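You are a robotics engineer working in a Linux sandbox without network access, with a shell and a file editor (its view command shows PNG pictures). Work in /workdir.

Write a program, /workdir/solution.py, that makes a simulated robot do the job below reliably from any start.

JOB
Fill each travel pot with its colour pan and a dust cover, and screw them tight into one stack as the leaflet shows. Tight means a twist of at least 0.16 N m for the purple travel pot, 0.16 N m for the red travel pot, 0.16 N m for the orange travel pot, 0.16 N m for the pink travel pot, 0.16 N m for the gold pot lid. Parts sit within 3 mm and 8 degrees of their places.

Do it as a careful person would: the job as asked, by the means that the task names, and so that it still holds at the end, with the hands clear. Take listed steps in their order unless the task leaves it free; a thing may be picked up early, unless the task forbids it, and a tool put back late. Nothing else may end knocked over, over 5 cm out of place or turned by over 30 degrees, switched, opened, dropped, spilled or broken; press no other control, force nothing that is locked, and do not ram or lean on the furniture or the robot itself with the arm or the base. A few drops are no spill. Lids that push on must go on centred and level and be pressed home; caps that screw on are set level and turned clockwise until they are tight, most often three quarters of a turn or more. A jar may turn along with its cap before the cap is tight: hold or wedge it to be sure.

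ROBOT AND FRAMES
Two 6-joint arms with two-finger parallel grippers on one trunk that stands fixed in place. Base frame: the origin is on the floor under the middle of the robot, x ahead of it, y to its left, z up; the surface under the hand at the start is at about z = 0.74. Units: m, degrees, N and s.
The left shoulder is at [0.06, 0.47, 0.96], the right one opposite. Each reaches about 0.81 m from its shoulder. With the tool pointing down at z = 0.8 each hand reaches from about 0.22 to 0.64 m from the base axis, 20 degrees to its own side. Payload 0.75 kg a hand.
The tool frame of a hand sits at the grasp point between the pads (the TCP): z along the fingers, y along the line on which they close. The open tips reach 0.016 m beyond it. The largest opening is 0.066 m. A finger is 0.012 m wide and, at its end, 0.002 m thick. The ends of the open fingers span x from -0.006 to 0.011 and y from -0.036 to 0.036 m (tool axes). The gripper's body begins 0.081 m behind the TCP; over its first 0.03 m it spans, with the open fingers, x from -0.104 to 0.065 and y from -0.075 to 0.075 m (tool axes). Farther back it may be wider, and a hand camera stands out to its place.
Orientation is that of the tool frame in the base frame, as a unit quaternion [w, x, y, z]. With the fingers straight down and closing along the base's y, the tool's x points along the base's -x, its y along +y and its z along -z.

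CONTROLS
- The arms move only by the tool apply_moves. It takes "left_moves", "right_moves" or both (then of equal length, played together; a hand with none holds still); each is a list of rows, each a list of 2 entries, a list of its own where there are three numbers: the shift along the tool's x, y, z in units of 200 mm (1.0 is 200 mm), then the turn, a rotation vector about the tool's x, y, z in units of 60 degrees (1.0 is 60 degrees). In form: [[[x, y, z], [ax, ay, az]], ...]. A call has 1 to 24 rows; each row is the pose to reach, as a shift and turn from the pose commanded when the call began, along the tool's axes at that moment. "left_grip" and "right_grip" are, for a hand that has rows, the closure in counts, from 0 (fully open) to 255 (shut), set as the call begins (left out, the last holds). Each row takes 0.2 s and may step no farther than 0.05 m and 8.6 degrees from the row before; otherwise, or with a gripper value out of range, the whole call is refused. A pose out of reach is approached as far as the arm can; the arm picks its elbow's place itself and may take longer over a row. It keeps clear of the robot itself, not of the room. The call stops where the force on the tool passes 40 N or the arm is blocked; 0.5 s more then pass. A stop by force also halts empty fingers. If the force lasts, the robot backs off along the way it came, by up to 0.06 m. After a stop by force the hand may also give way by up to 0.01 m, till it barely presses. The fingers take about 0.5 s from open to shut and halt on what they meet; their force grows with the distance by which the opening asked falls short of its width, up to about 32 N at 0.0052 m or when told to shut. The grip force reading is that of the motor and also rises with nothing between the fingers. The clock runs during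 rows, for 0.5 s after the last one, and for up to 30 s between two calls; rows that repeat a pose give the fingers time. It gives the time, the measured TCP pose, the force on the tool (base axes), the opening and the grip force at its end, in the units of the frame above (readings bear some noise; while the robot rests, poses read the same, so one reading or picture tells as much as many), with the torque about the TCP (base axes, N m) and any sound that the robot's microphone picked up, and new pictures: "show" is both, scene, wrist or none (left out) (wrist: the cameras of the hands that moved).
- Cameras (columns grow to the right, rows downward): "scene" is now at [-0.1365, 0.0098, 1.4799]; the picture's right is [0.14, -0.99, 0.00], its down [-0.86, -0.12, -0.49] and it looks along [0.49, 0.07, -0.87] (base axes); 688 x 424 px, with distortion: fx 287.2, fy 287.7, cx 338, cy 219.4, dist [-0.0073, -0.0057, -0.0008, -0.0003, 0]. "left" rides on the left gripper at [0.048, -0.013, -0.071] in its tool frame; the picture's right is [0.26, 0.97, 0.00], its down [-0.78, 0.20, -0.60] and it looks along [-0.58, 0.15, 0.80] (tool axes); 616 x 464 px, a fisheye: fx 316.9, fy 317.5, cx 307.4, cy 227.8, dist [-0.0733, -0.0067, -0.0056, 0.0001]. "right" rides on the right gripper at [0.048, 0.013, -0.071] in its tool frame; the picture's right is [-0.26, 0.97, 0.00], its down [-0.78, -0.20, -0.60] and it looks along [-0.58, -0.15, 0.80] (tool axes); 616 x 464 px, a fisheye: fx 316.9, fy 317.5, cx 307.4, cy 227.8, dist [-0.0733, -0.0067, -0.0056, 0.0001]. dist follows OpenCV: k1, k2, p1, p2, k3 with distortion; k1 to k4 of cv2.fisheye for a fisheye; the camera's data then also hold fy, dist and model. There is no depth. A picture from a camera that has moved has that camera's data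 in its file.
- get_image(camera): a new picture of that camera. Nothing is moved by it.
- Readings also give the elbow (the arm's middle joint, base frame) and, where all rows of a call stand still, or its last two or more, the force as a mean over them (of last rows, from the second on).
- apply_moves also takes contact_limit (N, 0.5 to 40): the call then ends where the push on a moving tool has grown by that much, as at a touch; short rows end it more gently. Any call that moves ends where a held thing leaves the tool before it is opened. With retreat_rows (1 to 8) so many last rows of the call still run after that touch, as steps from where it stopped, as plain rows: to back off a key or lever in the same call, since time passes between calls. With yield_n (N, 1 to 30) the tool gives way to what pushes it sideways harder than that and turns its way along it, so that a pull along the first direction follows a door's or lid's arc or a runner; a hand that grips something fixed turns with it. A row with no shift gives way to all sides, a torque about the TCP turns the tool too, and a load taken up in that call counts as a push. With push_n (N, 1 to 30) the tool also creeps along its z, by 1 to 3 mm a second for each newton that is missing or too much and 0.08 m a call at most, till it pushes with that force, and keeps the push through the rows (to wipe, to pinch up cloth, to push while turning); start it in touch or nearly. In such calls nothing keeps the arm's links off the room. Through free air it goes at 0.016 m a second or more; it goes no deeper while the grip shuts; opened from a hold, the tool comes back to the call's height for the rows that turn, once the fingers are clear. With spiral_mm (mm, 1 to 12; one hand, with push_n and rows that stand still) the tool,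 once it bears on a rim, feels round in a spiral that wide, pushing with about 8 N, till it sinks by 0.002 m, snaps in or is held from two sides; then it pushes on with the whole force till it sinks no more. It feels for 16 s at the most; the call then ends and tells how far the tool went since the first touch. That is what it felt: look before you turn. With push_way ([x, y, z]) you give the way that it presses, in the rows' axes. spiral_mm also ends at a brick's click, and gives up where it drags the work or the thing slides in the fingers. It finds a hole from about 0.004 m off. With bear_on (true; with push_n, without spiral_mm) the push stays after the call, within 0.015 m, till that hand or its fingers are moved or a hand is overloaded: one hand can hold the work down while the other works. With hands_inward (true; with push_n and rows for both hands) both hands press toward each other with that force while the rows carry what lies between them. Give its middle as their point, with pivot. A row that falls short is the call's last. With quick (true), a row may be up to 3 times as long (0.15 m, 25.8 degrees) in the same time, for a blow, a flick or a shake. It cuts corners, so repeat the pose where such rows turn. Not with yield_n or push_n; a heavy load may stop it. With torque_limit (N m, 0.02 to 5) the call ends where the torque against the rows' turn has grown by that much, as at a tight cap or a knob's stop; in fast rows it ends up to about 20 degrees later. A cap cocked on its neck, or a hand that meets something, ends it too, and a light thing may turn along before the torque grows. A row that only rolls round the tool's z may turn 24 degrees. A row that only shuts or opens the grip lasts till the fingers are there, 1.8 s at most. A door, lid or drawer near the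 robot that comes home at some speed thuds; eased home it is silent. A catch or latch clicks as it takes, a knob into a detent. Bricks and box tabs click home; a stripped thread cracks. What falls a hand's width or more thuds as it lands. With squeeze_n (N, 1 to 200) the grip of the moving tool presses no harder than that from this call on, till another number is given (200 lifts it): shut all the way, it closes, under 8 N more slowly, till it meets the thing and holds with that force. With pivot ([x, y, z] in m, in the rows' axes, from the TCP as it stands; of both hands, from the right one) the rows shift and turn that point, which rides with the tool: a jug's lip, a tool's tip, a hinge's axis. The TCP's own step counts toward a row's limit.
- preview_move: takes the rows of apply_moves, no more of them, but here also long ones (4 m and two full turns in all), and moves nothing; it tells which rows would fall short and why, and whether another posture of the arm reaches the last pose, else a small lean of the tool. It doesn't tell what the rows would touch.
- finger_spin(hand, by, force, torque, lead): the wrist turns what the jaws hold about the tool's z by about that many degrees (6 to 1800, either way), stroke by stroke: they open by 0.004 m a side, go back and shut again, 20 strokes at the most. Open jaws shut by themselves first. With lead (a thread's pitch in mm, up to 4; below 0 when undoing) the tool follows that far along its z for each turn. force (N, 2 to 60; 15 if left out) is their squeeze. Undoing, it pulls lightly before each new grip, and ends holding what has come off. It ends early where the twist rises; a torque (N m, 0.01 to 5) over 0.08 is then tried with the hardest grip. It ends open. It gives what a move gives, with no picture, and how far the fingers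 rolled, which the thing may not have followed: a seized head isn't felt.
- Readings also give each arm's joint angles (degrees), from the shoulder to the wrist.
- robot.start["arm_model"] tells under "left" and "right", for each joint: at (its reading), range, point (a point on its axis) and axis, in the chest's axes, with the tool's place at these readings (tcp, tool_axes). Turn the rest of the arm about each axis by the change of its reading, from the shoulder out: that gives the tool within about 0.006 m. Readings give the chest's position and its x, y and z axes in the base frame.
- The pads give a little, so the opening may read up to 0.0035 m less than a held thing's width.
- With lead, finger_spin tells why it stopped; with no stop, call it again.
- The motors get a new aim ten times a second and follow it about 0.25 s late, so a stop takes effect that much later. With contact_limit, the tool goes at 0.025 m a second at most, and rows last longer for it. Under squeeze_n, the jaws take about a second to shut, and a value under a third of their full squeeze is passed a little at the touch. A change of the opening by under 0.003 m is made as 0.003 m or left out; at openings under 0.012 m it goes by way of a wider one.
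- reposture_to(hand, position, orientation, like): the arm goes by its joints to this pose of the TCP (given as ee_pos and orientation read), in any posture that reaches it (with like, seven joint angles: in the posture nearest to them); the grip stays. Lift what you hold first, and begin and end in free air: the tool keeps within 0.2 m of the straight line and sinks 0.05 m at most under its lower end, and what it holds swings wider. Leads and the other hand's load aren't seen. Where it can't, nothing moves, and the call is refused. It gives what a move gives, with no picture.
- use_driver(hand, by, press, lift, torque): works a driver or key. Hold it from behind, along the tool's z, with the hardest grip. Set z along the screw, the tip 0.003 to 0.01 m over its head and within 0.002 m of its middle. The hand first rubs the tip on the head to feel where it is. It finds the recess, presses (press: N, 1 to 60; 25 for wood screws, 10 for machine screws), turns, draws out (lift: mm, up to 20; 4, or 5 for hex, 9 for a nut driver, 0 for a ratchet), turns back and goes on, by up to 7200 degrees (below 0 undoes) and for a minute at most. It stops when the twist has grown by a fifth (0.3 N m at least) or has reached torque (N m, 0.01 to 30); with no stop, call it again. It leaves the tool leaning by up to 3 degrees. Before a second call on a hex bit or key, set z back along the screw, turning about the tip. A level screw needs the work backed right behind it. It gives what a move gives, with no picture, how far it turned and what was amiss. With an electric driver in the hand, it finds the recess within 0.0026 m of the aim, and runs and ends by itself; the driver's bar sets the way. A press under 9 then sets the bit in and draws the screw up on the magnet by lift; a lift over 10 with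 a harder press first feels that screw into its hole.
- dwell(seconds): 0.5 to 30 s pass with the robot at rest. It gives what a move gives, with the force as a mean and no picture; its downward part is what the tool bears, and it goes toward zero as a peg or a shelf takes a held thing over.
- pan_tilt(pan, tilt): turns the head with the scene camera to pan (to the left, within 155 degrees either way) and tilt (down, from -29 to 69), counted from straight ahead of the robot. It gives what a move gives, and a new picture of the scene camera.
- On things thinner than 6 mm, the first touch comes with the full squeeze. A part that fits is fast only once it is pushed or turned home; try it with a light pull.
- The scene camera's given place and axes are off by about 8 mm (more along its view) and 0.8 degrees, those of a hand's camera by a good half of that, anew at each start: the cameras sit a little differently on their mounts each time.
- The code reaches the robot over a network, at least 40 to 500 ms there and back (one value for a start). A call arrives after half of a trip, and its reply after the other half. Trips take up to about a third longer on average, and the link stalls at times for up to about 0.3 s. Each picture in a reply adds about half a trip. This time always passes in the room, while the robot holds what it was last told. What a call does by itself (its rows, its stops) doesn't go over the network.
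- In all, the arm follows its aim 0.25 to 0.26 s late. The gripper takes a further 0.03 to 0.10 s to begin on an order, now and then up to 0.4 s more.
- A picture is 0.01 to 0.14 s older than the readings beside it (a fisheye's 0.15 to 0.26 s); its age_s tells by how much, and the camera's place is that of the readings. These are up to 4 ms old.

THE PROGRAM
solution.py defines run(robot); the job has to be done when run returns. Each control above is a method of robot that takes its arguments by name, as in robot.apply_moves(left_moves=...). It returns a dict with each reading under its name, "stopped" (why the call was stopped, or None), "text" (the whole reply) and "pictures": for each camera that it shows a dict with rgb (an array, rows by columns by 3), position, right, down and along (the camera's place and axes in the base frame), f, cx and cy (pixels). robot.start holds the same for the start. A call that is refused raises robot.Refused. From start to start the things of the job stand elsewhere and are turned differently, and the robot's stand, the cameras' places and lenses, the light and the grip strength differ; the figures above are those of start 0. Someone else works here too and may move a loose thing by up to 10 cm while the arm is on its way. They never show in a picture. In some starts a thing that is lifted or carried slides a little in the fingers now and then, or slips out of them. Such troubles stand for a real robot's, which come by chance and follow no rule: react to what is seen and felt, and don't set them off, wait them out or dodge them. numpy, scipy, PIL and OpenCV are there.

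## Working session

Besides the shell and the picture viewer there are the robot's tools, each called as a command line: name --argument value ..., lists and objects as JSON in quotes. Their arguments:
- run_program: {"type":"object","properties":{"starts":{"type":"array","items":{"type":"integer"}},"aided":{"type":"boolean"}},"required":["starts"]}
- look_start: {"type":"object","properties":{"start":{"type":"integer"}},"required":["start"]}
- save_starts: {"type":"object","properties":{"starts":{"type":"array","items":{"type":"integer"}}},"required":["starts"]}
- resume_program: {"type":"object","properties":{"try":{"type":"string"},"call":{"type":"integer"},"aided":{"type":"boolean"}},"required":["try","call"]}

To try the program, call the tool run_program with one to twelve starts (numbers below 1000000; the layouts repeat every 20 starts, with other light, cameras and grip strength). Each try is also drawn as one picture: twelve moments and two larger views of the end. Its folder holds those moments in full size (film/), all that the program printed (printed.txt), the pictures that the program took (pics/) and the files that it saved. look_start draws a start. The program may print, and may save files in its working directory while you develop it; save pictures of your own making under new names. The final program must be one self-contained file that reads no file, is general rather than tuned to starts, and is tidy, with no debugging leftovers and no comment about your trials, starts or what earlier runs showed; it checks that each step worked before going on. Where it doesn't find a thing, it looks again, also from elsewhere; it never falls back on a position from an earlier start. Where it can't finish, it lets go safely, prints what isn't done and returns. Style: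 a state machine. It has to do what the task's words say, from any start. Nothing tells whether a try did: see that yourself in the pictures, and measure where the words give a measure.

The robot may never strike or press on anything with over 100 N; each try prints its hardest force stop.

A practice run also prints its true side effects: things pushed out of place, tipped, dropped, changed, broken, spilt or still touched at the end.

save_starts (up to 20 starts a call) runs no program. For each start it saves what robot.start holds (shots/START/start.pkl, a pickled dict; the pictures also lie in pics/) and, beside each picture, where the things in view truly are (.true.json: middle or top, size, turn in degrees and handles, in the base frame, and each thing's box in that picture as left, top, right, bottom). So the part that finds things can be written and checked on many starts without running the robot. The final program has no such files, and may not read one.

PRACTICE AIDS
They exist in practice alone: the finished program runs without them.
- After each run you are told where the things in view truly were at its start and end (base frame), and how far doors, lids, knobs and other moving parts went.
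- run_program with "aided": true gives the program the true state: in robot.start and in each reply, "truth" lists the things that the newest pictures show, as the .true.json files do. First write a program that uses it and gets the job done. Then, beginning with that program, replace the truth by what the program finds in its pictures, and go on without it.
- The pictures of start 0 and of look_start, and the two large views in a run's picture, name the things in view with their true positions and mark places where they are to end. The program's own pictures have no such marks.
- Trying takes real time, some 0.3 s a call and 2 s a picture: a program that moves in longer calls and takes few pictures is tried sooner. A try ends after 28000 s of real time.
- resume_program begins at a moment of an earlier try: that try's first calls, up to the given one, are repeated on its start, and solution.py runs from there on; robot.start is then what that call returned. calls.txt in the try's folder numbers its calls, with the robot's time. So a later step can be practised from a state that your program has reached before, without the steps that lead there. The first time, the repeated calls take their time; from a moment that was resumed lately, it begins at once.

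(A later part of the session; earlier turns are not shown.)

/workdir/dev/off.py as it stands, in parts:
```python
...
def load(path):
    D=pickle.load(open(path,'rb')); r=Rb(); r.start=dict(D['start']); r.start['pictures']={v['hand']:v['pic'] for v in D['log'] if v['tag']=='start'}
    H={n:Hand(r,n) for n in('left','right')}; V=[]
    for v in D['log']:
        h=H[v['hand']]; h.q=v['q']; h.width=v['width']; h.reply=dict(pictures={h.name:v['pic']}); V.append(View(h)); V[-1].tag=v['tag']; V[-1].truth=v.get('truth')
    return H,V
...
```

run_program --starts '[6,8,10,14,11,12,13,15]' --aided true

```text
start 6: the program ran to its end; ended at 1587 s after 661 calls; force stops 0; side effects: none; picture: runs/023_start6/film.png
truly, at the start (base frame, m): black balm pot middle [0.349, 0.034, 0.756], turned 28.0 degrees; purple colour pan middle [0.422, -0.055, 0.745], turned 53.0 degrees; dust cover middle [0.412, -0.146, 0.745], turned -176.0 degrees; red colour pan middle [0.356, -0.055, 0.745], turned 4.0 degrees; dust cover middle [0.277, 0.115, 0.745], turned -16.0 degrees; orange colour pan middle [0.592, 0.071, 0.745], turned -89.0 degrees; dust cover middle [0.473, 0.087, 0.745], turned -162.0 degrees; pink colour pan middle [0.482, -0.168, 0.745], turned -116.0 degrees; dust cover middle [0.325, -0.136, 0.745], turned 107.0 degrees; purple travel pot middle [0.399, 0.143, 0.756], turned 86.0 degrees; red travel pot middle [0.497, 0.169, 0.756], turned -33.0 degrees; orange travel pot middle [0.31, 0.196, 0.756], turned -34.0 degrees; pink travel pot middle [0.298, 0.29, 0.756], turned -95.0 degrees; gold pot lid middle [0.517, -0.013, 0.746], turned -142.0 degrees; toss basket middle [0.508, 0.535, 0.768], turned -90.0 degrees; micellar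 water bottle middle [0.328, -0.32, 0.791], turned -90.0 degrees
truly, at the end (base frame, m): black balm pot middle [0.369, 0.057, 0.756], turned 142.0 degrees; purple travel pot middle [0.369, 0.057, 0.781], turned 157.0 degrees; red travel pot middle [0.369, 0.057, 0.806], turned 32.0 degrees; orange travel pot middle [0.369, 0.057, 0.831], turned 115.0 degrees; pink travel pot middle [0.369, 0.057, 0.857], turned 100.0 degrees; gold pot lid middle [0.369, 0.057, 0.872], turned 72.0 degrees; micellar water bottle middle [0.328, -0.32, 0.791], turned -90.0 degrees; white bottle cap middle [0.398, -0.32, 0.749], turned -90.0 degrees; bamboo caddy middle [0.428, -0.475, 0.756], turned -90.0 degrees; cotton pad jar middle [0.478, -0.315, 0.773], turned -90.0 degrees; toss basket middle [0.508, 0.535, 0.768], turned -90.0 degrees; pink lip cream middle [0.463, 0.655, 0.773], turned -98.0 degrees; bamboo jar lid middle [0.568, -0.31, 0.747], turned -90.0 degrees; face brush middle [0.623, -0.41, 0.787], turned -90.0 degrees
Trouble after 12 of 13 steps: the lid has slid in the fingers
Trouble after 12 of 13 steps: the lid has slid in the fingers
Trouble after 12 of 13 steps: the lid has slid in the fingers
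Trouble after 12 of 13 steps: the lid has slid in the fingers
Trouble after 12 of 13 steps: the lid has slid in the fingers
Trouble after 12 of 13 steps: the lid has slid in the fingers
The stack is filled and tight.
done 13 calls 661 views 151 real 2370

start 8: the program ran to its end; ended at 1836 s after 690 calls; force stops 0; side effects: none; picture: runs/023_start8/film.png
truly, at the start (base frame, m): black balm pot middle [0.41, -0.053, 0.756], turned 32.0 degrees; purple colour pan middle [0.423, -0.148, 0.745], turned 53.0 degrees; dust cover middle [0.547, -0.154, 0.745], turned 95.0 degrees; red colour pan middle [0.289, -0.237, 0.745], turned 3.0 degrees; dust cover middle [0.451, -0.262, 0.745], turned -98.0 degrees; orange colour pan middle [0.307, -0.036, 0.745], turned -106.0 degrees; dust cover middle [0.379, -0.283, 0.745], turned 93.0 degrees; pink colour pan middle [0.486, -0.073, 0.745], turned 67.0 degrees; dust cover middle [0.411, 0.044, 0.745], turned 12.0 degrees; purple travel pot middle [0.285, -0.123, 0.756], turned 97.0 degrees; red travel pot middle [0.576, 0.11, 0.756], turned 10.0 degrees; orange travel pot middle [0.453, 0.149, 0.756], turned -143.0 degrees; pink travel pot middle [0.573, -0.042, 0.756], turned -89.0 degrees; gold pot lid middle [0.3, 0.084, 0.746], turned 117.0 degrees; micellar water bottle middle [0.328, -0.37, 0.791], turned -90.0 degrees; cotton pad jar middle [0.478, -0.365, 0.773], turned -90.0 degrees
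truly, at the end (base frame, m): black balm pot middle [0.379, -0.147, 0.756], turned -98.0 degrees; pink colour pan middle [0.379, -0.147, 0.856], turned 80.0 degrees; dust cover middle [0.411, 0.044, 0.745], turned 12.0 degrees; purple travel pot middle [0.379, -0.147, 0.781], turned -60.0 degrees; red travel pot middle [0.379, -0.147, 0.806], turned -153.0 degrees; orange travel pot middle [0.379, -0.147, 0.831], turned 61.0 degrees; pink travel pot middle [0.379, -0.147, 0.857], turned 146.0 degrees; gold pot lid middle [0.3, 0.084, 0.746], turned 117.0 degrees; micellar water bottle middle [0.328, -0.37, 0.791], turned -90.0 degrees; white bottle cap middle [0.398, -0.37, 0.749], turned -90.0 degrees; cotton pad jar middle [0.478, -0.365, 0.773], turned -90.0 degrees; bamboo caddy middle [0.428, -0.525, 0.756], turned -90.0 degrees; toss basket middle [0.508, 0.485, 0.768], turned -90.0 degrees; pink lip cream middle [0.463, 0.605, 0.773], turned -98.0 degrees; bamboo jar lid middle [0.568, -0.36, 0.747], turned -90.0 degrees; brown lip cream middle [0.538, 0.605, 0.789], turned -83.0 degrees
Trouble after 0 of 13 steps: the purple pot is not where it was
Trouble after 10 of 13 steps: the pink pan is not in its place
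Trouble after 10 of 13 steps: the pink pan was not found
Trouble after 10 of 13 steps: the pink pan was not found
Trouble after 10 of 13 steps: the pink pan was not found
Trouble after 10 of 13 steps: the pink pan was not found
Trouble after 10 of 13 steps: the pink pan was not found
Trouble after 10 of 13 steps: the pink pan was not found
Trouble after 10 of 13 steps: the pink pan was not found
Not done: pink pan, cover, lid
done 10 calls 690 views 200 real 2459

start 10: the program ran to its end; ended at 1766 s after 682 calls; force stops 0; side effects: none; picture: runs/023_start10/film.png
truly, at the start (base frame, m): black balm pot middle [0.459, 0.011, 0.756], turned -76.0 degrees; purple colour pan middle [0.555, 0.027, 0.745], turned 1.0 degrees; dust cover middle [0.516, -0.316, 0.745], turned 55.0 degrees; red colour pan middle [0.543, -0.055, 0.745], turned -125.0 degrees; dust cover middle [0.317, -0.257, 0.745], turned -105.0 degrees; orange colour pan middle [0.545, -0.135, 0.745], turned -149.0 degrees; dust cover middle [0.307, -0.054, 0.745], turned -28.0 degrees; pink colour pan middle [0.501, -0.197, 0.745], turned -77.0 degrees; dust cover middle [0.408, -0.067, 0.745], turned -131.0 degrees; purple travel pot middle [0.339, 0.122, 0.756], turned 132.0 degrees; red travel pot middle [0.472, 0.184, 0.756], turned 100.0 degrees; orange travel pot middle [0.401, -0.178, 0.756], turned 66.0 degrees; pink travel pot middle [0.629, 0.167, 0.756], turned 180.0 degrees; gold pot lid middle [0.309, -0.16, 0.746], turned -50.0 degrees; toss basket middle [0.508, 0.435, 0.768], turned -90.0 degrees; micellar water bottle middle [0.328, -0.42, 0.791], turned -90.0 degrees
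truly, at the end (base frame, m): black balm pot middle [0.417, -0.055, 0.756], turned 22.0 degrees; dust cover middle [0.418, -0.055, 0.867], turned 56.0 degrees; purple travel pot middle [0.417, -0.055, 0.781], turned -177.0 degrees; red travel pot middle [0.417, -0.055, 0.806], turned -159.0 degrees; orange travel pot middle [0.417, -0.055, 0.831], turned -149.0 degrees; pink travel pot middle [0.417, -0.055, 0.857], turned -59.0 degrees; gold pot lid middle [0.417, -0.055, 0.872], turned -157.0 degrees; micellar water bottle middle [0.328, -0.42, 0.791], turned -90.0 degrees; white bottle cap middle [0.398, -0.42, 0.749], turned -90.0 degrees; cotton pad jar middle [0.478, -0.415, 0.773], turned -90.0 degrees; toss basket middle [0.508, 0.435, 0.768], turned -90.0 degrees; pink lip cream middle [0.463, 0.555, 0.773], turned -98.0 degrees; bamboo caddy middle [0.428, -0.575, 0.756], turned -90.0 degrees; purple lip cream middle [0.463, 0.62, 0.773], turned -88.0 degrees; brown lip cream middle [0.538, 0.555, 0.789], turned -83.0 degrees; bamboo jar lid middle [0.568, -0.41, 0.747], turned -90.0 degrees
Trouble after 0 of 13 steps: the black pot is not where it was
Trouble after 10 of 13 steps: the pink pan is not in its place
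Trouble after 10 of 13 steps: the pink pan was not found
Trouble after 10 of 13 steps: the pink pan was not found
Trouble after 10 of 13 steps: the pink pan was not found
Trouble after 12 of 13 steps: the lid is not where it was
The stack is filled and tight.
done 13 calls 682 views 158 real 2468

start 14: the program ran to its end; ended at 1406 s after 606 calls; force stops 0; side effects: none; picture: runs/023_start14/film.png
truly, at the start (base frame, m): black balm pot middle [0.508, -0.052, 0.756], turned -179.0 degrees; purple colour pan middle [0.446, -0.124, 0.745], turned 118.0 degrees; dust cover middle [0.348, -0.264, 0.745], turned -99.0 degrees; red colour pan middle [0.592, -0.276, 0.745], turned -48.0 degrees; dust cover middle [0.617, -0.11, 0.745], turned -67.0 degrees; orange colour pan middle [0.474, -0.261, 0.745], turned -175.0 degrees; dust cover middle [0.486, 0.023, 0.745], turned 169.0 degrees; pink colour pan middle [0.413, -0.063, 0.745], turned -80.0 degrees; dust cover middle [0.391, 0.027, 0.745], turned -55.0 degrees; purple travel pot middle [0.543, -0.167, 0.756], turned 76.0 degrees; red travel pot middle [0.61, 0.086, 0.756], turned -77.0 degrees; orange travel pot middle [0.513, 0.133, 0.756], turned -46.0 degrees; pink travel pot middle [0.375, 0.111, 0.756], turned -66.0 degrees; gold pot lid middle [0.6, 0.01, 0.746], turned 6.0 degrees; micellar water bottle middle [0.378, -0.42, 0.791], turned -90.0 degrees; white bottle cap middle [0.448, -0.42, 0.749], turned -90.0 degrees
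truly, at the end (base frame, m): black balm pot middle [0.345, -0.157, 0.756], turned 101.0 degrees; purple travel pot middle [0.345, -0.157, 0.781], turned -30.0 degrees; red travel pot middle [0.345, -0.157, 0.806], turned 167.0 degrees; orange travel pot middle [0.345, -0.157, 0.831], turned -162.0 degrees; pink travel pot middle [0.345, -0.157, 0.857], turned -152.0 degrees; gold pot lid middle [0.345, -0.157, 0.872], turned -150.0 degrees; micellar water bottle middle [0.378, -0.42, 0.791], turned -90.0 degrees; white bottle cap middle [0.448, -0.42, 0.749], turned -90.0 degrees; cotton pad jar middle [0.528, -0.415, 0.773], turned -90.0 degrees; pink lip cream middle [0.513, 0.555, 0.773], turned -98.0 degrees; toss basket middle [0.558, 0.435, 0.768], turned -90.0 degrees; bamboo caddy middle [0.478, -0.575, 0.756], turned -90.0 degrees; purple lip cream middle [0.513, 0.62, 0.773], turned -88.0 degrees; brown lip cream middle [0.588, 0.555, 0.789], turned -83.0 degrees
Trouble after 0 of 13 steps: the black pot is not where it was
Trouble after 12 of 13 steps: the lid is not where it was
Trouble after 12 of 13 steps: the lid has slid in the fingers
Trouble after 12 of 13 steps: the lid was not found
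Trouble after 12 of 13 steps: the lid was not found
The stack is filled and tight.
done 13 calls 606 views 142 real 2059

start 11: the program ran to its end; ended at 1694 s after 687 calls; force stops 0; side effects: none; picture: runs/023_start11/film.png
truly, at the start (base frame, m): black balm pot middle [0.611, -0.08, 0.756], turned 53.0 degrees; purple colour pan middle [0.447, -0.147, 0.745], turned -80.0 degrees; dust cover middle [0.595, 0.043, 0.745], turned 125.0 degrees; red colour pan middle [0.489, 0.054, 0.745], turned -95.0 degrees; dust cover middle [0.454, -0.214, 0.745], turned -136.0 degrees; orange colour pan middle [0.334, -0.081, 0.745], turned 141.0 degrees; dust cover middle [0.589, -0.186, 0.745], turned 27.0 degrees; pink colour pan middle [0.352, -0.273, 0.745], turned 73.0 degrees; dust cover middle [0.559, -0.268, 0.745], turned -178.0 degrees; purple travel pot middle [0.477, -0.301, 0.756], turned -169.0 degrees; red travel pot middle [0.393, 0.031, 0.756], turned -12.0 degrees; orange travel pot middle [0.477, -0.029, 0.756], turned -83.0 degrees; pink travel pot middle [0.373, 0.14, 0.756], turned -65.0 degrees; gold pot lid middle [0.472, 0.128, 0.746], turned 81.0 degrees; micellar water bottle middle [0.378, -0.42, 0.791], turned -90.0 degrees; white bottle cap middle [0.448, -0.42, 0.749], turned -90.0 degrees
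truly, at the end (base frame, m): black balm pot middle [0.325, -0.19, 0.756], turned 18.0 degrees; dust cover middle [0.595, 0.043, 0.745], turned 125.0 degrees; pink colour pan middle [0.324, -0.19, 0.856], turned 86.0 degrees; purple travel pot middle [0.325, -0.19, 0.781], turned 141.0 degrees; red travel pot middle [0.325, -0.19, 0.806], turned -88.0 degrees; orange travel pot middle [0.325, -0.19, 0.831], turned -137.0 degrees; pink travel pot middle [0.325, -0.19, 0.857], turned -136.0 degrees; gold pot lid middle [0.472, 0.128, 0.746], turned 81.0 degrees; micellar water bottle middle [0.378, -0.42, 0.791], turned -90.0 degrees; white bottle cap middle [0.448, -0.42, 0.749], turned -90.0 degrees; cotton pad jar middle [0.528, -0.415, 0.773], turned -90.0 degrees; pink lip cream middle [0.513, 0.555, 0.773], turned -98.0 degrees; toss basket middle [0.558, 0.435, 0.768], turned -90.0 degrees; bamboo caddy middle [0.478, -0.575, 0.756], turned -90.0 degrees; purple lip cream middle [0.513, 0.62, 0.773], turned -88.0 degrees; brown lip cream middle [0.588, 0.555, 0.789], turned -83.0 degrees
Trouble after 10 of 13 steps: the pink pan is not where it was
Trouble after 10 of 13 steps: the pink pan is not in its place
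Trouble after 10 of 13 steps: the pink pan was not found
Trouble after 10 of 13 steps: the pink pan was not found
Trouble after 10 of 13 steps: the pink pan was not found
Trouble after 10 of 13 steps: the pink pan was not found
Trouble after 10 of 13 steps: the pink pan was not found
Trouble after 10 of 13 steps: the pink pan was not found
Not done: pink pan, cover, lid
done 10 calls 687 views 185 real 2338

start 12: the program ran to its end; ended at 899 s after 454 calls; force stops 0; side effects: none; picture: runs/023_start12/film.png
truly, at the start (base frame, m): black balm pot middle [0.391, -0.158, 0.756], turned 6.0 degrees; purple colour pan middle [0.532, -0.006, 0.745], turned 137.0 degrees; dust cover middle [0.353, 0.181, 0.745], turned -87.0 degrees; red colour pan middle [0.392, 0.083, 0.745], turned 68.0 degrees; dust cover middle [0.587, -0.099, 0.745], turned -171.0 degrees; orange colour pan middle [0.29, -0.079, 0.745], turned 167.0 degrees; dust cover middle [0.523, -0.11, 0.745], turned -81.0 degrees; pink colour pan middle [0.312, 0.09, 0.745], turned -36.0 degrees; dust cover middle [0.384, -0.068, 0.745], turned 23.0 degrees; purple travel pot middle [0.559, 0.233, 0.756], turned 59.0 degrees; red travel pot middle [0.467, 0.082, 0.756], turned -125.0 degrees; orange travel pot middle [0.424, 0.231, 0.756], turned -162.0 degrees; pink travel pot middle [0.3, 0.268, 0.756], turned -179.0 degrees; gold pot lid middle [0.418, 0.345, 0.746], turned 141.0 degrees; micellar water bottle middle [0.328, -0.27, 0.791], turned -90.0 degrees; white bottle cap middle [0.398, -0.27, 0.749], turned -90.0 degrees
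truly, at the end (base frame, m): black balm pot middle [0.347, 0.189, 0.756], turned 61.0 degrees; purple travel pot middle [0.347, 0.189, 0.781], turned -13.0 degrees; red travel pot middle [0.347, 0.189, 0.806], turned -171.0 degrees; orange travel pot middle [0.347, 0.189, 0.831], turned 116.0 degrees; pink travel pot middle [0.347, 0.189, 0.857], turned 118.0 degrees; gold pot lid middle [0.347, 0.189, 0.872], turned 81.0 degrees; micellar water bottle middle [0.328, -0.27, 0.791], turned -90.0 degrees; white bottle cap middle [0.398, -0.27, 0.749], turned -90.0 degrees; bamboo caddy middle [0.428, -0.425, 0.756], turned -90.0 degrees; cotton pad jar middle [0.478, -0.265, 0.773], turned -90.0 degrees; toss basket middle [0.508, 0.585, 0.768], turned -90.0 degrees; bamboo jar lid middle [0.568, -0.26, 0.747], turned -90.0 degrees; face brush middle [0.623, -0.36, 0.787], turned -90.0 degrees; pink lip cream middle [0.463, 0.705, 0.773], turned -98.0 degrees
The stack is filled and tight.
done 13 calls 454 views 65 real 1416

start 13: the program ran to its end; ended at 1724 s after 717 calls; force stops 0; side effects: none; picture: runs/023_start13/film.png
truly, at the start (base frame, m): black balm pot middle [0.549, -0.209, 0.756], turned -29.0 degrees; purple colour pan middle [0.289, -0.193, 0.745], turned -6.0 degrees; dust cover middle [0.302, -0.258, 0.745], turned -85.0 degrees; red colour pan middle [0.294, -0.097, 0.745], turned -43.0 degrees; dust cover middle [0.384, -0.21, 0.745], turned 122.0 degrees; orange colour pan middle [0.569, -0.308, 0.745], turned -165.0 degrees; dust cover middle [0.394, 0.055, 0.745], turned 50.0 degrees; pink colour pan middle [0.595, 0.095, 0.745], turned -143.0 degrees; dust cover middle [0.452, -0.167, 0.745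], turned -48.0 degrees; purple travel pot middle [0.325, 0.137, 0.756], turned 159.0 degrees; red travel pot middle [0.481, 0.087, 0.756], turned 7.0 degrees; orange travel pot middle [0.589, 0.0, 0.756], turned -92.0 degrees; pink travel pot middle [0.407, -0.022, 0.756], turned 54.0 degrees; gold pot lid middle [0.59, -0.1, 0.746], turned 154.0 degrees; toss basket middle [0.508, 0.385, 0.768], turned -90.0 degrees; micellar water bottle middle [0.328, -0.47, 0.791], turned -90.0 degrees
truly, at the end (base frame, m): black balm pot middle [0.396, -0.063, 0.756], turned -102.0 degrees; dust cover middle [0.395, -0.063, 0.867], turned 74.0 degrees; pink colour pan middle [0.397, -0.061, 0.856], turned 173.0 degrees; purple travel pot middle [0.396, -0.063, 0.781], turned 10.0 degrees; red travel pot middle [0.396, -0.063, 0.806], turned -134.0 degrees; orange travel pot middle [0.396, -0.063, 0.831], turned 159.0 degrees; pink travel pot middle [0.396, -0.063, 0.857], turned 6.0 degrees; gold pot lid middle [0.396, -0.063, 0.872], turned 133.0 degrees; micellar water bottle middle [0.328, -0.47, 0.791], turned -90.0 degrees; white bottle cap middle [0.398, -0.47, 0.749], turned -90.0 degrees; cotton pad jar middle [0.478, -0.465, 0.773], turned -90.0 degrees; pink lip cream middle [0.463, 0.505, 0.773], turned -98.0 degrees; toss basket middle [0.508, 0.385, 0.768], turned -90.0 degrees; purple lip cream middle [0.463, 0.57, 0.773], turned -88.0 degrees; brown lip cream middle [0.538, 0.505, 0.789], turned -83.0 degrees; orange lip cream middle [0.538, 0.57, 0.789], turned -93.0 degrees
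Trouble after 5 of 13 steps: the cover has slid in the fingers
Trouble after 9 of 13 steps: the pink pot has slid in the fingers
Trouble after 11 of 13 steps: stopped in row 4 (right hand): the held thing left the tool; the commanded pose is now the measured one
Trouble after 11 of 13 steps: the cover was not found
Trouble after 11 of 13 steps: the cover was not found
Trouble after 11 of 13 steps: the cover was not found
Trouble after 11 of 13 steps: the cover was not found
The stack is filled and tight.
done 13 calls 717 views 181 real 2454

start 15: the program ran to its end; ended at 1862 s after 726 calls; force stops 0; side effects: none; picture: runs/023_start15/film.png
truly, at the start (base frame, m): black balm pot middle [0.503, -0.09, 0.756], turned 146.0 degrees; purple colour pan middle [0.587, -0.074, 0.745], turned -172.0 degrees; dust cover middle [0.457, -0.188, 0.745], turned 161.0 degrees; red colour pan middle [0.409, -0.047, 0.745], turned -2.0 degrees; dust cover middle [0.546, -0.21, 0.745], turned 127.0 degrees; orange colour pan middle [0.408, -0.311, 0.745], turned -87.0 degrees; dust cover middle [0.405, 0.084, 0.745], turned -2.0 degrees; pink colour pan middle [0.314, -0.296, 0.745], turned -168.0 degrees; dust cover middle [0.312, -0.194, 0.745], turned 133.0 degrees; purple travel pot middle [0.34, 0.064, 0.756], turned -102.0 degrees; red travel pot middle [0.298, 0.146, 0.756], turned -131.0 degrees; orange travel pot middle [0.481, 0.139, 0.756], turned -95.0 degrees; pink travel pot middle [0.485, 0.031, 0.756], turned 61.0 degrees; gold pot lid middle [0.29, -0.029, 0.746], turned 16.0 degrees; micellar water bottle middle [0.328, -0.42, 0.791], turned -90.0 degrees; white bottle cap middle [0.398, -0.42, 0.749], turned -90.0 degrees
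truly, at the end (base frame, m): black balm pot middle [0.339, -0.161, 0.756], turned -102.0 degrees; dust cover middle [0.405, 0.084, 0.745], turned -2.0 degrees; pink colour pan middle [0.338, -0.159, 0.856], turned -154.0 degrees; purple travel pot middle [0.339, -0.161, 0.781], turned -46.0 degrees; red travel pot middle [0.339, -0.161, 0.806], turned -50.0 degrees; orange travel pot middle [0.339, -0.161, 0.831], turned -171.0 degrees; pink travel pot middle [0.339, -0.161, 0.857], turned 4.0 degrees; gold pot lid middle [0.29, -0.029, 0.746], turned 16.0 degrees; micellar water bottle middle [0.328, -0.42, 0.791], turned -90.0 degrees; white bottle cap middle [0.398, -0.42, 0.749], turned -90.0 degrees; cotton pad jar middle [0.478, -0.415, 0.773], turned -90.0 degrees; toss basket middle [0.508, 0.435, 0.768], turned -90.0 degrees; pink lip cream middle [0.463, 0.555, 0.773], turned -98.0 degrees; bamboo caddy middle [0.428, -0.575, 0.756], turned -90.0 degrees; purple lip cream middle [0.463, 0.62, 0.773], turned -88.0 degrees; brown lip cream middle [0.538, 0.555, 0.789], turned -83.0 degrees
Trouble after 5 of 13 steps: stopped in row 9 (right hand): the held thing left the tool; the commanded pose is now the measured one
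Trouble after 10 of 13 steps: the pink pan is not in its place
Trouble after 10 of 13 steps: the pink pan was not found
Trouble after 10 of 13 steps: the pink pan was not found
Trouble after 10 of 13 steps: the pink pan was not found
Trouble after 10 of 13 steps: the pink pan was not found
Trouble after 10 of 13 steps: the pink pan was not found
Trouble after 10 of 13 steps: the pink pan was not found
Trouble after 10 of 13 steps: the pink pan was not found
Not done: pink pan, cover, lid
done 10 calls 726 views 206 real 2538
```

```bash
cd /workdir; python3 dev/sum.py 023_start6 '12' | cut -c1-420; python3 dev/sum.py 023_start14 '12' | cut -c1-420; cat dev/rl.py; cat dev/evl.py; cat dev/c3.py
```

```text
== runs/023_start6/trace.txt
STAGE12 lid
PICK12 right lid part0.79(2.2,1.0,-1.2)
PUT12 right held0.95 d(0.2,0.2) a(0.3,-0.0)
PICK12 left lid part0.69(-2.3,-1.4,-0.2)
SET_ON12 held0.88 d(-0.7,7.6) a(5.1,0.9) TROUBLE the lid has slid in the fingers
RECOVER12
FREE12 left
PUT12 left held0.88 d(0.2,-0.5) a(-2.0,-0.2)
REVIEW12 NOTE find_top failed top0.73(0.3,-2.0,-1.0)
SEARCH12 NOTE [('lid', [289, 129]), ('black pot', [371, 59])]
PICK12 left lid part0.74(-0.4,-0.4,-2.0)
SET_ON12 held0.87 d(-1.5,2.8) a(8.3,-1.2) TROUBLE the lid has slid in the fingers
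RECOVER12
FREE12 left
PUT12 left held0.82 d(-1.0,3.7) a(-0.4,-0.5)
REVIEW12 NOTE find_top failed top0.91(-0.6,1.6,-0.9)
SEARCH12 NOTE [('lid', [292, 132]), ('black pot', [371, 61])]
PICK12 left lid part0.76(-1.0,-1.4,-2.5)
SET_ON12 held0.88 d(-1.7,2.6) a(8.8,-1.5) TROUBLE the lid has slid in the fingers
RECOVER12
FREE12 left
PUT12 left held0.89 d(0.9,4.9) a(-5.2,-0.6)
REVIEW12 NOTE find_top failed top0.84(0.1,-0.3,-2.0)
SEARCH12 NOTE [('lid', [289, 131]), ('black pot', [371, 61])]
PICK12 left lid part0.77(-0.7,-0.3,-1.8)
SET_ON12 held0.88 d(-1.7,3.3) a(8.9,-0.7) TROUBLE the lid has slid in the fingers
RECOVER12
FREE12 left
PUT12 left held0.90 d(1.2,-2.1) a(-6.6,2.0)
REVIEW12 NOTE find_top failed top0.93(0.0,-0.0,-2.2)
SEARCH12 NOTE [('lid', [287, 132]), ('black pot', [371, 61])]
PICK12 left lid part0.75(0.6,-2.3,-1.6)
SET_ON12 held0.86 d(-0.4,5.0) a(8.1,-3.5) TROUBLE the lid has slid in the fingers
RECOVER12
FREE12 left
PUT12 left held0.86 d(0.4,2.0) a(-0.2,0.8)
REVIEW12 NOTE find_top failed top0.91(0.4,-0.7,-0.4)
SEARCH12 NOTE [('lid', [292, 129]), ('black pot', [371, 60])]
PICK12 left lid part0.69(-1.1,-0.8,-1.9)
SET_ON12 held0.81 d(-1.7,2.4) a(5.6,-2.3) TROUBLE the lid has slid in the fingers
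RECOVER12
FREE12 left
PUT12 left held0.88 d(1.6,-3.0) a(-6.6,2.9)
REVIEW12 NOTE find_top failed top0.93(-0.7,0.8,-2.2)
SEARCH12 NOTE [('lid', [289, 131]), ('black pot', [371, 61])]
PICK12 left lid part0.75(-0.3,-0.8,-2.2)
SET_ON12 held0.81 d(0.0,0.7) a(-0.1,-0.7) top0.89(0.0,0.3,-1.5) R0.3
HOLD12
TIGHTEN12 | 0.5 0.2 0.4 0.1 0.6 0.3 0.5 0.6 0.6 0.3 0.6 0.6 0.7 0.6 2.1 2.4 | 4.5
SET_DOWN12
INSPECT12 top0.74(3.2,-4.2,-1.2)
== runs/023_start14/trace.txt
SEARCH0 NOTE [('cover', [387, 29]), ('pink pan', [409, -59]), ('cover', [481, 26]), ('purple pan', [443, -120]), ('cover', [613, -105]), ('orange pot', [507, 136]), ('black pot', [560, -88]), ('lid', [595, 14]), ('pink pot', [370, 113]), ('red pan', [588, -270]), ('red pot', [606, 90]), ('orange pan', [471, -256]), ('purple pot', [540, -163]), ('cover', [346, -261])]
STAGE12 lid
PICK12 left lid TROUBLE the lid is not where it was
RECOVER12
FREE12 left
REVIEW12 NOTE find_top failed top1.00(-0.3,-0.2,-2.1)
SEARCH12 NOTE [('lid', [594, 14]), ('black pot', [346, -156])]
STAGE12 lid
PICK12 left lid part0.64(-2.2,-1.2,1.2)
PUT12 left held0.75 d(-1.9,4.3) a(1.0,0.9)
PICK12 right lid part0.86(0.7,3.4,-2.8)
SET_ON12 held0.85 d(-0.9,0.8) a(4.1,-0.1) TROUBLE the lid has slid in the fingers
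RECOVER12
FREE12 right
PUT12 right held0.80 d(-0.3,0.9) a(0.5,-1.3)
REVIEW12 NOTE find_top failed top0.85(0.3,0.4,-1.3)
SEARCH12 NOTE [('black pot', [347, -156])]
CENTRE12 TROUBLE the lid was not found
RECOVER12
FREE12 right
REVIEW12 NOTE find_top failed top0.85(-0.2,-0.0,-1.6)
SEARCH12 NOTE [('black pot', [346, -156])]
CENTRE12 TROUBLE the lid was not found
RECOVER12
FREE12 right
REVIEW12 NOTE find_top failed top0.93(0.1,0.4,-2.1)
SEARCH12 NOTE [('lid', [350, -260]), ('black pot', [346, -155])]
PICK12 right lid part0.56(-0.1,-0.2,-0.4)
SET_ON12 held0.82 d(-1.5,1.6) a(3.7,0.3) top0.93(-0.3,-0.7,-0.8) R0.7
HOLD12
TIGHTEN12 | 0.3 0.3 0.6 0.3 0.7 0.7 0.3 0.2 0.4 0.2 0.6 1.7 2.5 3.0 2.9 2.7 1.9 2.8 3.7
SET_DOWN12
INSPECT12 top0.68(-3.3,2.4,-1.2)
exec(open('dev/off.py').read()); exec(open('src/d_job.py').read())
def rload(run,which=None):
    path=glob.glob(f'runs/{run}*/log.pkl')[0]
    D=pickle.load(open(path,'rb')); r=Rb(); r.start=dict(D['start']); r.start['pictures']={v['hand']:v['pic'] for v in D['log'] if v['tag']=='start'}
    H={n:Hand(r,n) for n in('left','right')}; V={}
    last={v['hand']:v['error'] for v in D['log']}
    for n,h in H.items(): h.error=last[n].copy()
    for k,v in enumerate(D['log']):
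        if which is not None and not (k in which if not callable(which) else which(k,v)): continue
        h=H[v['hand']]; h.q=v['q']; h.width=v['width']; pic=dict(v['pic']); pic['rgb']=cv2.imdecode(pic['rgb'],1); h.reply=dict(pictures={h.name:pic}); V[k]=View(h); V[k].log=v; V[k].tag=v['tag']; V[k].rgb=pic['rgb']
    return H,V
def overlay(v,fits,sc=1):
    im=cv2.cvtColor(v.rgb,cv2.COLOR_RGB2BGR)
    im=cv2.resize(im,None,fx=sc,fy=sc,interpolation=cv2.INTER_CUBIC)
    for f in fits:
        if f is None: continue
        T=upright(f.axis)
        P=f.shape.outline(T.T@(v.camera()[0]-f.place),int(30*sc))@T.T+f.place
        px=v.pixels(P); uv=(px+0.5)*sc-0.5
        for u,sh in zip(uv,v.shows(px)): cv2.circle(im,tuple(np.round(u*16).astype(int).tolist()),12,(0,255,0) if sh else (255,100,0),-1,cv2.LINE_AA,4)
        cv2.putText(im,'%s %.2f'%(f.name or '',f.support),tuple((uv.min(0)-[0,4]).astype(int).tolist()),0,0.45,(255,0,0),1,cv2.LINE_AA)
    return im
if __name__=='__main__' and len(sys.argv)>3 and sys.argv[1]=='show':
    ks=list(map(int,sys.argv[3:])); H,V=rload(sys.argv[2],ks)
    sheet([overlay(V[k],V[k].detect()) for k in ks],min(3,len(ks)),'view/a.png',1,[f'{k} {V[k].tag}' for k in ks])
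import sys
exec(open('dev/rl.py').read().split("if __name__")[0])
np.set_printoptions(precision=1,suppress=True,linewidth=200)
def short(n):
    if 'dust' in n: return 'cover'
    if 'gold' in n: return 'lid'
    if 'travel' in n or 'balm' in n or 'colour pan' in n: return n.split()[0]+' '+n.split()[-1]
def shape_of(name): return BALM if 'black' in name else {'pan':PAN,'pot':POT,'lid':LID,'cover':COVER}[name.split()[-1]]
def truths(v): return [(short(t['name']),np.array(t['centre'])-UP*shape_of(short(t['name'])).height/2,t['tilt']) for t in v.log['truth'] or [] if short(t['name'])]
def offset(V):
    d=[]
    for v in V.values():
        if v.tag=='survey':
            for f in v.detect():
                T=[p for n,p,_ in truths(v) if n==f.name and apart(p,f.place)<0.02]
                if T: d.append(np.r_[f.place[:2]-T[0][:2],0,T[0][:2]])
    d=np.array(d); A=np.c_[np.ones(len(d)),d[:,3:]]
    c=np.linalg.lstsq(A,d[:,:3],rcond=None)[0]
    return c
def loadall(runs):
    out=[]
    for r in runs:
        H,V=rload(r)
        cache='dev/off_%s.npy'%r
        if not os.path.exists(cache): np.save(cache,offset(V))
        c=np.load(cache)
        for k,v in V.items():
            v.run,v.k=r,k
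            v.T=[(n,p+np.r_[1,p[:2]]@c,t) for n,p,t in truths(v)]
            for t in v.T:
                if t[1][2]<TABLE+0.002: t[1][2]=TABLE
            out.append(v)
    return out
def mkload(v):
    name,foot,axis=v.log['load']; ld=Load.__new__(Load); ld.part=Part(name,shape_of(name),None); ld.foot,ld.axis=foot.copy(),axis.copy(); v.hand.load=ld; v.hand.q=v.q; v.hand.width=v.width
    return ld
import os
RUNS=[os.path.basename(p) for p in sorted(glob.glob('runs/02[02]_*'))]
import sys
exec(open('dev/rl.py').read().split("if __name__")[0])
class L: pass
def held(run,k):
    H,V=rload(run,[k]); v=V[k]; h=v.hand; name,foot,axis=v.log['load']
    shape={'pan':PAN,'pot':POT,'lid':LID,'cover':COVER}[name.split()[-1]]
    if 'black' in name: shape=BALM
    ld=Load.__new__(Load); ld.part=Part(name,shape,None); ld.foot,ld.axis=foot.copy(),axis.copy(); h.load=ld
    try: f=Job.find_load(None,v)
    except Trouble: f=None
    p,R=h.pose()
    T=[t for t in v.log['truth'] or [] if np.linalg.norm(np.array(t['centre'])-p)<0.035]
    print(run,k,name,f and (round(f.support,2),(1000*(ld.foot-foot)).round(1),((ld.axis-axis)[:2]/DEG).round(1)),[(t['name'],t['tilt']) for t in T])
    return v,f,p+R@foot
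def crop(v,fits,at,sc=3,half=300):
    im=overlay(v,fits,sc); c=(v.pixels(at[None])[0]*sc).astype(int)
    im=cv2.copyMakeBorder(im,half,half,half,half,0)
    return im[c[1]:c[1]+2*half,c[0]:c[0]+2*half]
if __name__=='__main__':
    ims=[]
    for a in sys.argv[1:]:
        run,k=a.split(':'); v,f,at=held(run,int(k)); ims.append(crop(v,[f],at+0.008*UP,2,250))
    sheet(ims,min(3,len(ims)),'view/a.png',1,sys.argv[1:])
```

```bash
cd /workdir && python3 dev/sum.py 023 'INSPECT|REVIEW' | grep -E '==|INSPECT(1|4|7|10) |REVIEW' | cut -c1-200
```

```text
== runs/023_start10/trace.txt
INSPECT1 top0.97(-0.1,0.1,-0.8) fill1.00(-0.7,-0.9,10.8)
INSPECT4 top1.00(1.2,1.1,-1.8) fill0.98(0.6,-0.0,11.1)
INSPECT7 top0.93(1.5,1.5,-1.0) fill0.98(0.2,0.4,11.6)
INSPECT10 top0.97(0.5,0.5,-1.6) NOTE find_filling failed TROUBLE the pink pan is not in its place
REVIEW10 top0.85(-0.3,-0.3,-2.0) NOTE find_filling failed
REVIEW10 top0.98(-0.2,-0.4,-1.5) NOTE find_filling failed
REVIEW10 top0.97(0.2,0.4,-1.8) NOTE find_filling failed
REVIEW10 top0.90(-0.1,-0.6,-1.7) fill1.00(0.5,-0.1,11.6)
REVIEW12 NOTE find_top failed top0.89(-1.2,-1.0,-2.7)
== runs/023_start11/trace.txt
INSPECT1 top0.89(0.3,-0.5,0.1) fill1.00(-1.2,0.7,10.4)
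INSPECT4 top1.00(-0.0,0.1,0.3) fill1.00(1.3,-0.6,10.1)
INSPECT7 top0.92(-0.0,0.6,-0.1) fill1.00(-1.1,0.3,10.9)
REVIEW10 top0.98(0.1,-0.1,-1.2) NOTE find_filling failed
INSPECT10 top0.93(0.3,0.1,-2.1) NOTE find_filling failed TROUBLE the pink pan is not in its place
REVIEW10 top0.95(-0.4,0.1,-1.9) NOTE find_filling failed
REVIEW10 top0.85(-0.0,0.3,-1.4) NOTE find_filling failed
REVIEW10 top0.95(0.0,-0.1,-1.5) NOTE find_filling failed
REVIEW10 top0.93(0.2,0.0,-1.3) NOTE find_filling failed
REVIEW10 top0.92(-0.3,0.1,-1.4) NOTE find_filling failed
REVIEW10 top0.98(0.1,-0.1,-1.3) NOTE find_filling failed
== runs/023_start12/trace.txt
INSPECT1 top0.92(0.4,-0.1,0.6) fill1.00(-0.2,0.8,10.6)
INSPECT4 top0.93(-0.2,0.7,0.6) fill0.97(-0.1,-0.6,10.8)
INSPECT7 top0.97(-0.1,0.2,0.4) fill0.89(-0.5,-1.1,11.1)
INSPECT10 top0.80(-0.7,0.5,0.3) fill1.00(0.7,1.3,10.8)
== runs/023_start13/trace.txt
INSPECT1 top0.93(0.2,0.2,0.1) fill1.00(-1.3,0.0,10.3)
INSPECT4 top0.93(0.2,0.1,1.5) fill1.00(0.4,1.1,10.8)
REVIEW5 top0.98(-0.1,-0.2,-0.1) NOTE find_filling failed
INSPECT7 top0.81(0.4,0.2,-0.2) fill1.00(-0.4,1.0,11.1)
REVIEW9 NOTE find_top failed top0.86(-0.5,0.1,1.6)
INSPECT10 top0.93(-0.3,-0.6,-1.1) fill1.00(0.9,0.9,11.7)
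REVIEW11 NOTE find_top failed
REVIEW11 top0.69(-0.5,0.5,-0.7) NOTE find_filling failed
REVIEW11 NOTE find_top failed
REVIEW11 NOTE find_top failed
REVIEW11 top0.90(1.4,0.5,-0.5) fill0.93(0.0,-0.8,21.2)
== runs/023_start14/trace.txt
INSPECT1 top0.86(-0.5,-0.6,-0.4) fill1.00(-1.5,-0.3,10.7)
INSPECT4 top0.97(-0.3,-0.1,-0.1) fill1.00(-0.7,0.2,10.3)
INSPECT7 top0.86(0.5,0.3,-1.1) fill1.00(-0.0,0.5,11.4)
INSPECT10 top0.85(-0.1,0.5,-1.1) fill1.00(1.3,-0.2,11.2)
REVIEW12 NOTE find_top failed top1.00(-0.3,-0.2,-2.1)
REVIEW12 NOTE find_top failed top0.85(0.3,0.4,-1.3)
REVIEW12 NOTE find_top failed top0.85(-0.2,-0.0,-1.6)
REVIEW12 NOTE find_top failed top0.93(0.1,0.4,-2.1)
== runs/023_start15/trace.txt
INSPECT1 top0.93(0.9,0.8,-0.1) fill1.00(0.0,-0.1,11.2)
INSPECT4 top0.93(-0.1,-0.2,-1.1) fill1.00(-0.8,-0.9,10.4)
REVIEW5 top0.98(-0.6,-0.3,-0.3) NOTE find_filling failed
INSPECT7 top0.98(1.0,-1.1,-1.3) fill0.89(-0.2,-0.8,11.7)
INSPECT10 top0.93(0.8,0.1,-3.0) NOTE find_filling failed TROUBLE the pink pan is not in its place
REVIEW10 top0.88(-0.1,-1.0,-3.6) NOTE find_filling failed
REVIEW10 top0.91(-1.1,-0.1,-2.4) NOTE find_filling failed
REVIEW10 top0.96(1.3,1.5,-2.9) NOTE find_filling failed
REVIEW10 top0.96(-0.6,-1.0,-2.0) NOTE find_filling failed
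REVIEW10 top0.96(-0.1,0.1,-2.2) NOTE find_filling failed
REVIEW10 top0.93(-0.1,0.0,-2.4) NOTE find_filling failed
REVIEW10 top0.96(0.2,0.1,-2.4) NOTE find_filling failed
== runs/023_start6/trace.txt
INSPECT1 top1.00(0.8,-0.8,1.6) fill1.00(0.4,-1.4,10.4)
INSPECT4 top0.98(-0.1,0.4,-0.3) fill1.00(-0.3,-0.9,10.6)
INSPECT7 top0.97(-0.2,-0.4,-0.3) fill1.00(0.9,-0.1,10.9)
INSPECT10 top0.85(-0.3,0.1,-0.8) fill0.98(0.1,0.2,10.9)
REVIEW12 NOTE find_top failed top0.73(0.3,-2.0,-1.0)
REVIEW12 NOTE find_top failed top0.91(-0.6,1.6,-0.9)
REVIEW12 NOTE find_top failed top0.84(0.1,-0.3,-2.0)
REVIEW12 NOTE find_top failed top0.93(0.0,-0.0,-2.2)
REVIEW12 NOTE find_top failed top0.91(0.4,-0.7,-0.4)
REVIEW12 NOTE find_top failed top0.93(-0.7,0.8,-2.2)
== runs/023_start8/trace.txt
REVIEW0 NOTE find_top failed top0.96(-1.8,-0.7,-0.3)
INSPECT1 top0.90(-0.1,0.1,-0.8) fill1.00(-0.5,0.9,10.3)
INSPECT4 top0.93(-1.0,-0.6,-0.9) fill1.00(-0.3,1.5,10.6)
INSPECT7 top0.93(0.1,0.0,-1.1) fill1.00(-1.0,0.3,11.4)
INSPECT10 top0.95(0.1,-0.2,-1.8) NOTE find_filling failed TROUBLE the pink pan is not in its place
REVIEW10 top0.95(0.1,0.1,-2.8) NOTE find_filling failed
REVIEW10 top0.95(-0.1,-0.6,-2.9) NOTE find_filling failed
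REVIEW10 top0.88(-0.3,0.8,-2.9) NOTE find_filling failed
REVIEW10 top0.86(0.1,-0.3,-3.1) NOTE find_filling failed
REVIEW10 top0.90(0.1,0.0,-2.9) NOTE find_filling failed
REVIEW10 top0.97(0.4,-0.2,-2.6) NOTE find_filling failed
REVIEW10 top0.97(0.1,-0.3,-2.6) NOTE find_filling failed
```

```bash
cd /workdir && grep -n -A40 'SET_ON 12' runs/023_start6/trace.txt | grep -E 'view|held' | head -40; python3 - <<'E'
import pickle,numpy as np
for r in ['023_start6','023_start14','023_start10','023_start11','023_start12','023_start13']:
    D=pickle.load(open(f'runs/{r}/log.pkl','rb'))
    for k,v in enumerate(D['log']):
        if v['load'] and v['load'][0]=='lid':
            T=[(t['centre'],t['tilt']) for t in v['truth'] if 'gold' in t['name']]
            print(r,k,v['tag'],T,(v['load'][1]*1000).round(1),(v['load'][2]*57.3).round(1))
E
```

```text
1006-   view 65 left pink pot [366  60 857] t0 y168 | cover [366  60 867] t0 y-175 | lid [362  89 897] t1 y35
1007-   held: support 0.88 foot [-0.07  0.51 27.33] d [-0.67  0.51  7.56] axis [5.15 1.22] was [0.05 0.3 ]
1019-   view 66 left pink pan [366  61 856] t0 y-106 | pink pot [366  60 857] t0 y168 | cover [366  60 867] t0 y-175
1020-   held: support 0.88 foot [ 0.13  0.52 26.82] d [ 0.2   0.01 -0.51] axis [3.12 1.02] was [5.15 1.22]
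1031-   view 67 left pink pan [366  61 856] t0 y-106 | pink pot [366  60 857] t0 y168 | cover [366  60 867] t0 y-175
1038-   view 68 left pink pan [366  61 856] t0 y-106 | pink pot [366  60 857] t0 y168 | cover [366  60 867] t0 y-175
1041-   view 69 left pink pan [366  61 856] t0 y-106 | pink pot [366  60 857] t0 y168 | cover [366  60 867] t0 y-175
1088-   view 79 left pink pot [366  60 857] t0 y168 | cover [366  60 867] t0 y-175 | lid [363  87 903] t0 y-45
1089-   held: support 0.87 foot [-1.34  0.6  22.71] d [-1.54  0.6   2.78] axis [ 8.29 -1.1 ] was [-0.05  0.08]
1101-   view 80 left pink pan [366  61 856] t0 y-106 | pink pot [366  60 857] t0 y168 | cover [366  60 867] t0 y-175
1102-   held: support 0.82 foot [-2.35  0.5  26.38] d [-1.02 -0.09  3.67] axis [ 7.86 -1.57] was [ 8.29 -1.1 ]
1111-   view 81 left pink pan [366  61 856] t0 y-106 | pink pot [366  60 857] t0 y168 | cover [366  60 867] t0 y-175
1118-   view 82 left pink pan [366  61 856] t0 y-106 | pink pot [366  60 857] t0 y168 | cover [366  60 867] t0 y-175
1121-   view 83 left pink pan [366  61 856] t0 y-106 | pink pot [366  60 857] t0 y168 | cover [366  60 867] t0 y-175
1124-   view 84 left pink pan [366  61 856] t0 y-106 | pink pot [366  60 857] t0 y168 | cover [366  60 867] t0 y-175
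1168-   view 93 left pink pan [366  61 856] t0 y-106 | pink pot [366  60 857] t0 y168 | cover [366  60 867] t0 y-175
1169-   held: support 0.88 foot [-1.53  0.57 21.54] d [-1.69  0.57  2.65] axis [ 8.75 -1.48] was [-0.08  0.02]
1181-   view 94 left pink pan [366  61 856] t0 y-106 | pink pot [366  60 857] t0 y168 | cover [366  60 867] t0 y-175
1182-   held: support 0.89 foot [-0.63  0.47 26.44] d [ 0.9  -0.1   4.91] axis [ 3.5  -2.12] was [ 8.75 -1.48]
1191-   view 95 left pink pan [366  61 856] t0 y-106 | pink pot [366  60 857] t0 y168 | cover [366  60 867] t0 y-175
1198-   view 96 left pink pan [366  61 856] t0 y-106 | pink pot [366  60 857] t0 y168 | cover [366  60 867] t0 y-175
1201-   view 97 left pink pan [366  61 856] t0 y-106 | pink pot [366  60 857] t0 y168 | cover [366  60 867] t0 y-175
1204-   view 98 left pink pan [366  61 856] t0 y-106 | pink pot [366  60 857] t0 y168 | cover [366  60 867] t0 y-175
1248-   view 107 left pink pan [366  61 856] t0 y-106 | pink pot [366  60 857] t0 y168 | cover [366  60 867] t0 y-175
1249-   held: support 0.88 foot [-1.47  0.55 23.35] d [-1.74  0.55  3.27] axis [ 8.63 -0.57] was [-0.27  0.12]
1261-   view 108 left pink pan [366  61 856] t0 y-106 | pink pot [366  60 857] t0 y168 | cover [366  60 867] t0 y-175
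1262-   held: support 0.90 foot [-0.23  0.48 21.24] d [ 1.23 -0.07 -2.1 ] axis [2.03 1.44] was [ 8.63 -0.57]
1271-   view 109 left pink pan [366  61 856] t0 y-106 | pink pot [366  60 857] t0 y168 | cover [366  60 867] t0 y-175
1278-   view 110 left pink pan [366  61 856] t0 y-106 | pink pot [366  60 857] t0 y168 | cover [366  60 867] t0 y-175
1281-   view 111 left pink pan [366  61 856] t0 y-106 | pink pot [366  60 857] t0 y168 | cover [366  60 867] t0 y-175
1284-   view 112 left pink pan [366  61 856] t0 y-106 | pink pot [366  60 857] t0 y168 | cover [366  60 867] t0 y-175
1328-   view 121 left pink pot [366  60 857] t0 y168 | cover [366  60 867] t0 y-175 | lid [361  88 900] t1 y110
1329-   held: support 0.86 foot [-0.51  0.38 23.92] d [-0.38  0.38  5.01] axis [ 7.96 -3.53] was [-0.14 -0.02]
1341-   view 122 left pink pan [366  61 856] t0 y-106 | pink pot [366  60 857] t0 y168 | cover [366  60 867] t0 y-175
1342-   held: support 0.86 foot [-0.07  0.51 25.94] d [0.44 0.13 2.03] axis [ 7.71 -2.77] was [ 7.96 -3.53]
1351-   view 123 left pink pan [366  61 856] t0 y-106 | pink pot [366  60 857] t0 y168 | cover [366  60 867] t0 y-175
1358-   view 124 left pink pan [366  61 856] t0 y-106 | pink pot [366  60 857] t0 y168 | cover [366  60 867] t0 y-175
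1361-   view 125 left pink pan [366  61 856] t0 y-106 | pink pot [366  60 857] t0 y168 | cover [366  60 867] t0 y-175
1364-   view 126 left pink pan [366  61 856] t0 y-106 | pink pot [366  60 857] t0 y168 | cover [366  60 867] t0 y-175
1414-   view 135 left pink pot [366  60 857] t0 y168 | cover [366  60 867] t0 y-175 | lid [362  88 903] t0 y38
023_start6 63 put [([0.302, -0.05, 0.772], 1)] [ 4.9  0.  19.8] [-20.7  -0.3 -53.4]
023_start6 65 set_on [([0.362, 0.089, 0.897], 1)] [ 0.6  0.  19.8] [  0.    0.3 -57.3]
023_start6 66 put [([0.287, 0.13, 0.776], 5)] [-0.1  0.5 27.3] [  5.2   1.2 -57.1]
023_start6 79 set_on [([0.363, 0.087, 0.903], 0)] [ 0.2  0.  19.9] [ -0.1   0.1 -57.3]
023_start6 80 put [([0.286, 0.129, 0.773], 9)] [-1.3  0.6 22.7] [  8.3  -1.1 -56.7]
023_start6 93 set_on [([0.361, 0.09, 0.903], 0)] [ 0.2  0.  18.9] [ -0.1   0.  -57.3]
023_start6 94 put [([0.287, 0.129, 0.77], 9)] [-1.5  0.6 21.5] [  8.7  -1.5 -56.6]
023_start6 107 set_on [([0.361, 0.09, 0.903], 0)] [ 0.3  0.  20.1] [ -0.3   0.1 -57.3]
023_start6 108 put [([0.285, 0.129, 0.776], 9)] [-1.5  0.6 23.3] [  8.6  -0.6 -56.6]
023_start6 121 set_on [([0.361, 0.088, 0.9], 1)] [-0.1  0.  18.9] [ -0.1  -0.  -57.3]
023_start6 122 put [([0.287, 0.129, 0.773], 3)] [-0.5  0.4 23.9] [  8.   -3.5 -56.6]
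023_start6 135 set_on [([0.362, 0.088, 0.903], 0)] [ 0.1  0.  19. ] [ -0.    0.1 -57.3]
023_start6 136 put [([0.286, 0.129, 0.775], 6)] [-1.6  0.6 21.4] [  5.6  -2.2 -57. ]
023_start6 149 set_on [([0.361, 0.089, 0.903], 0)] [ 0.9  0.  19.3] [ -0.    0.2 -57.3]
023_start14 86 put [([0.484, -0.073, 0.768], 1)] [ 3.9  0.  18.1] [-31.    0.  -48.2]
023_start14 88 set_on [([0.321, -0.169, 0.903], 0)] [ 0.5  0.  18.4] [ -0.    0.1 -57.3]
023_start14 89 put [([0.351, -0.263, 0.775], 4)] [-0.3 -0.1 19.2] [  4.1  -0.  -57.2]
023_start14 140 set_on [([0.319, -0.168, 0.901], 0)] [-0.   0.  19.9] [ -0.    0.  -57.3]
023_start10 156 set_on [([0.388, -0.067, 0.902], 1)] [ 0.6  0.  19.8] [ -0.    0.1 -57.3]
023_start12 63 set_on [([0.339, 0.215, 0.901], 0)] [-0.4  0.  19.8] [  0.    0.2 -57.3]
023_start13 177 put [([0.549, -0.132, 0.773], 0)] [ 3.3  0.  21.5] [-15.   -0.  -55.3]
023_start13 179 set_on [([0.366, -0.07, 0.9], 0)] [ 0.4  0.  18.8] [  0.1  -0.  -57.3]
```

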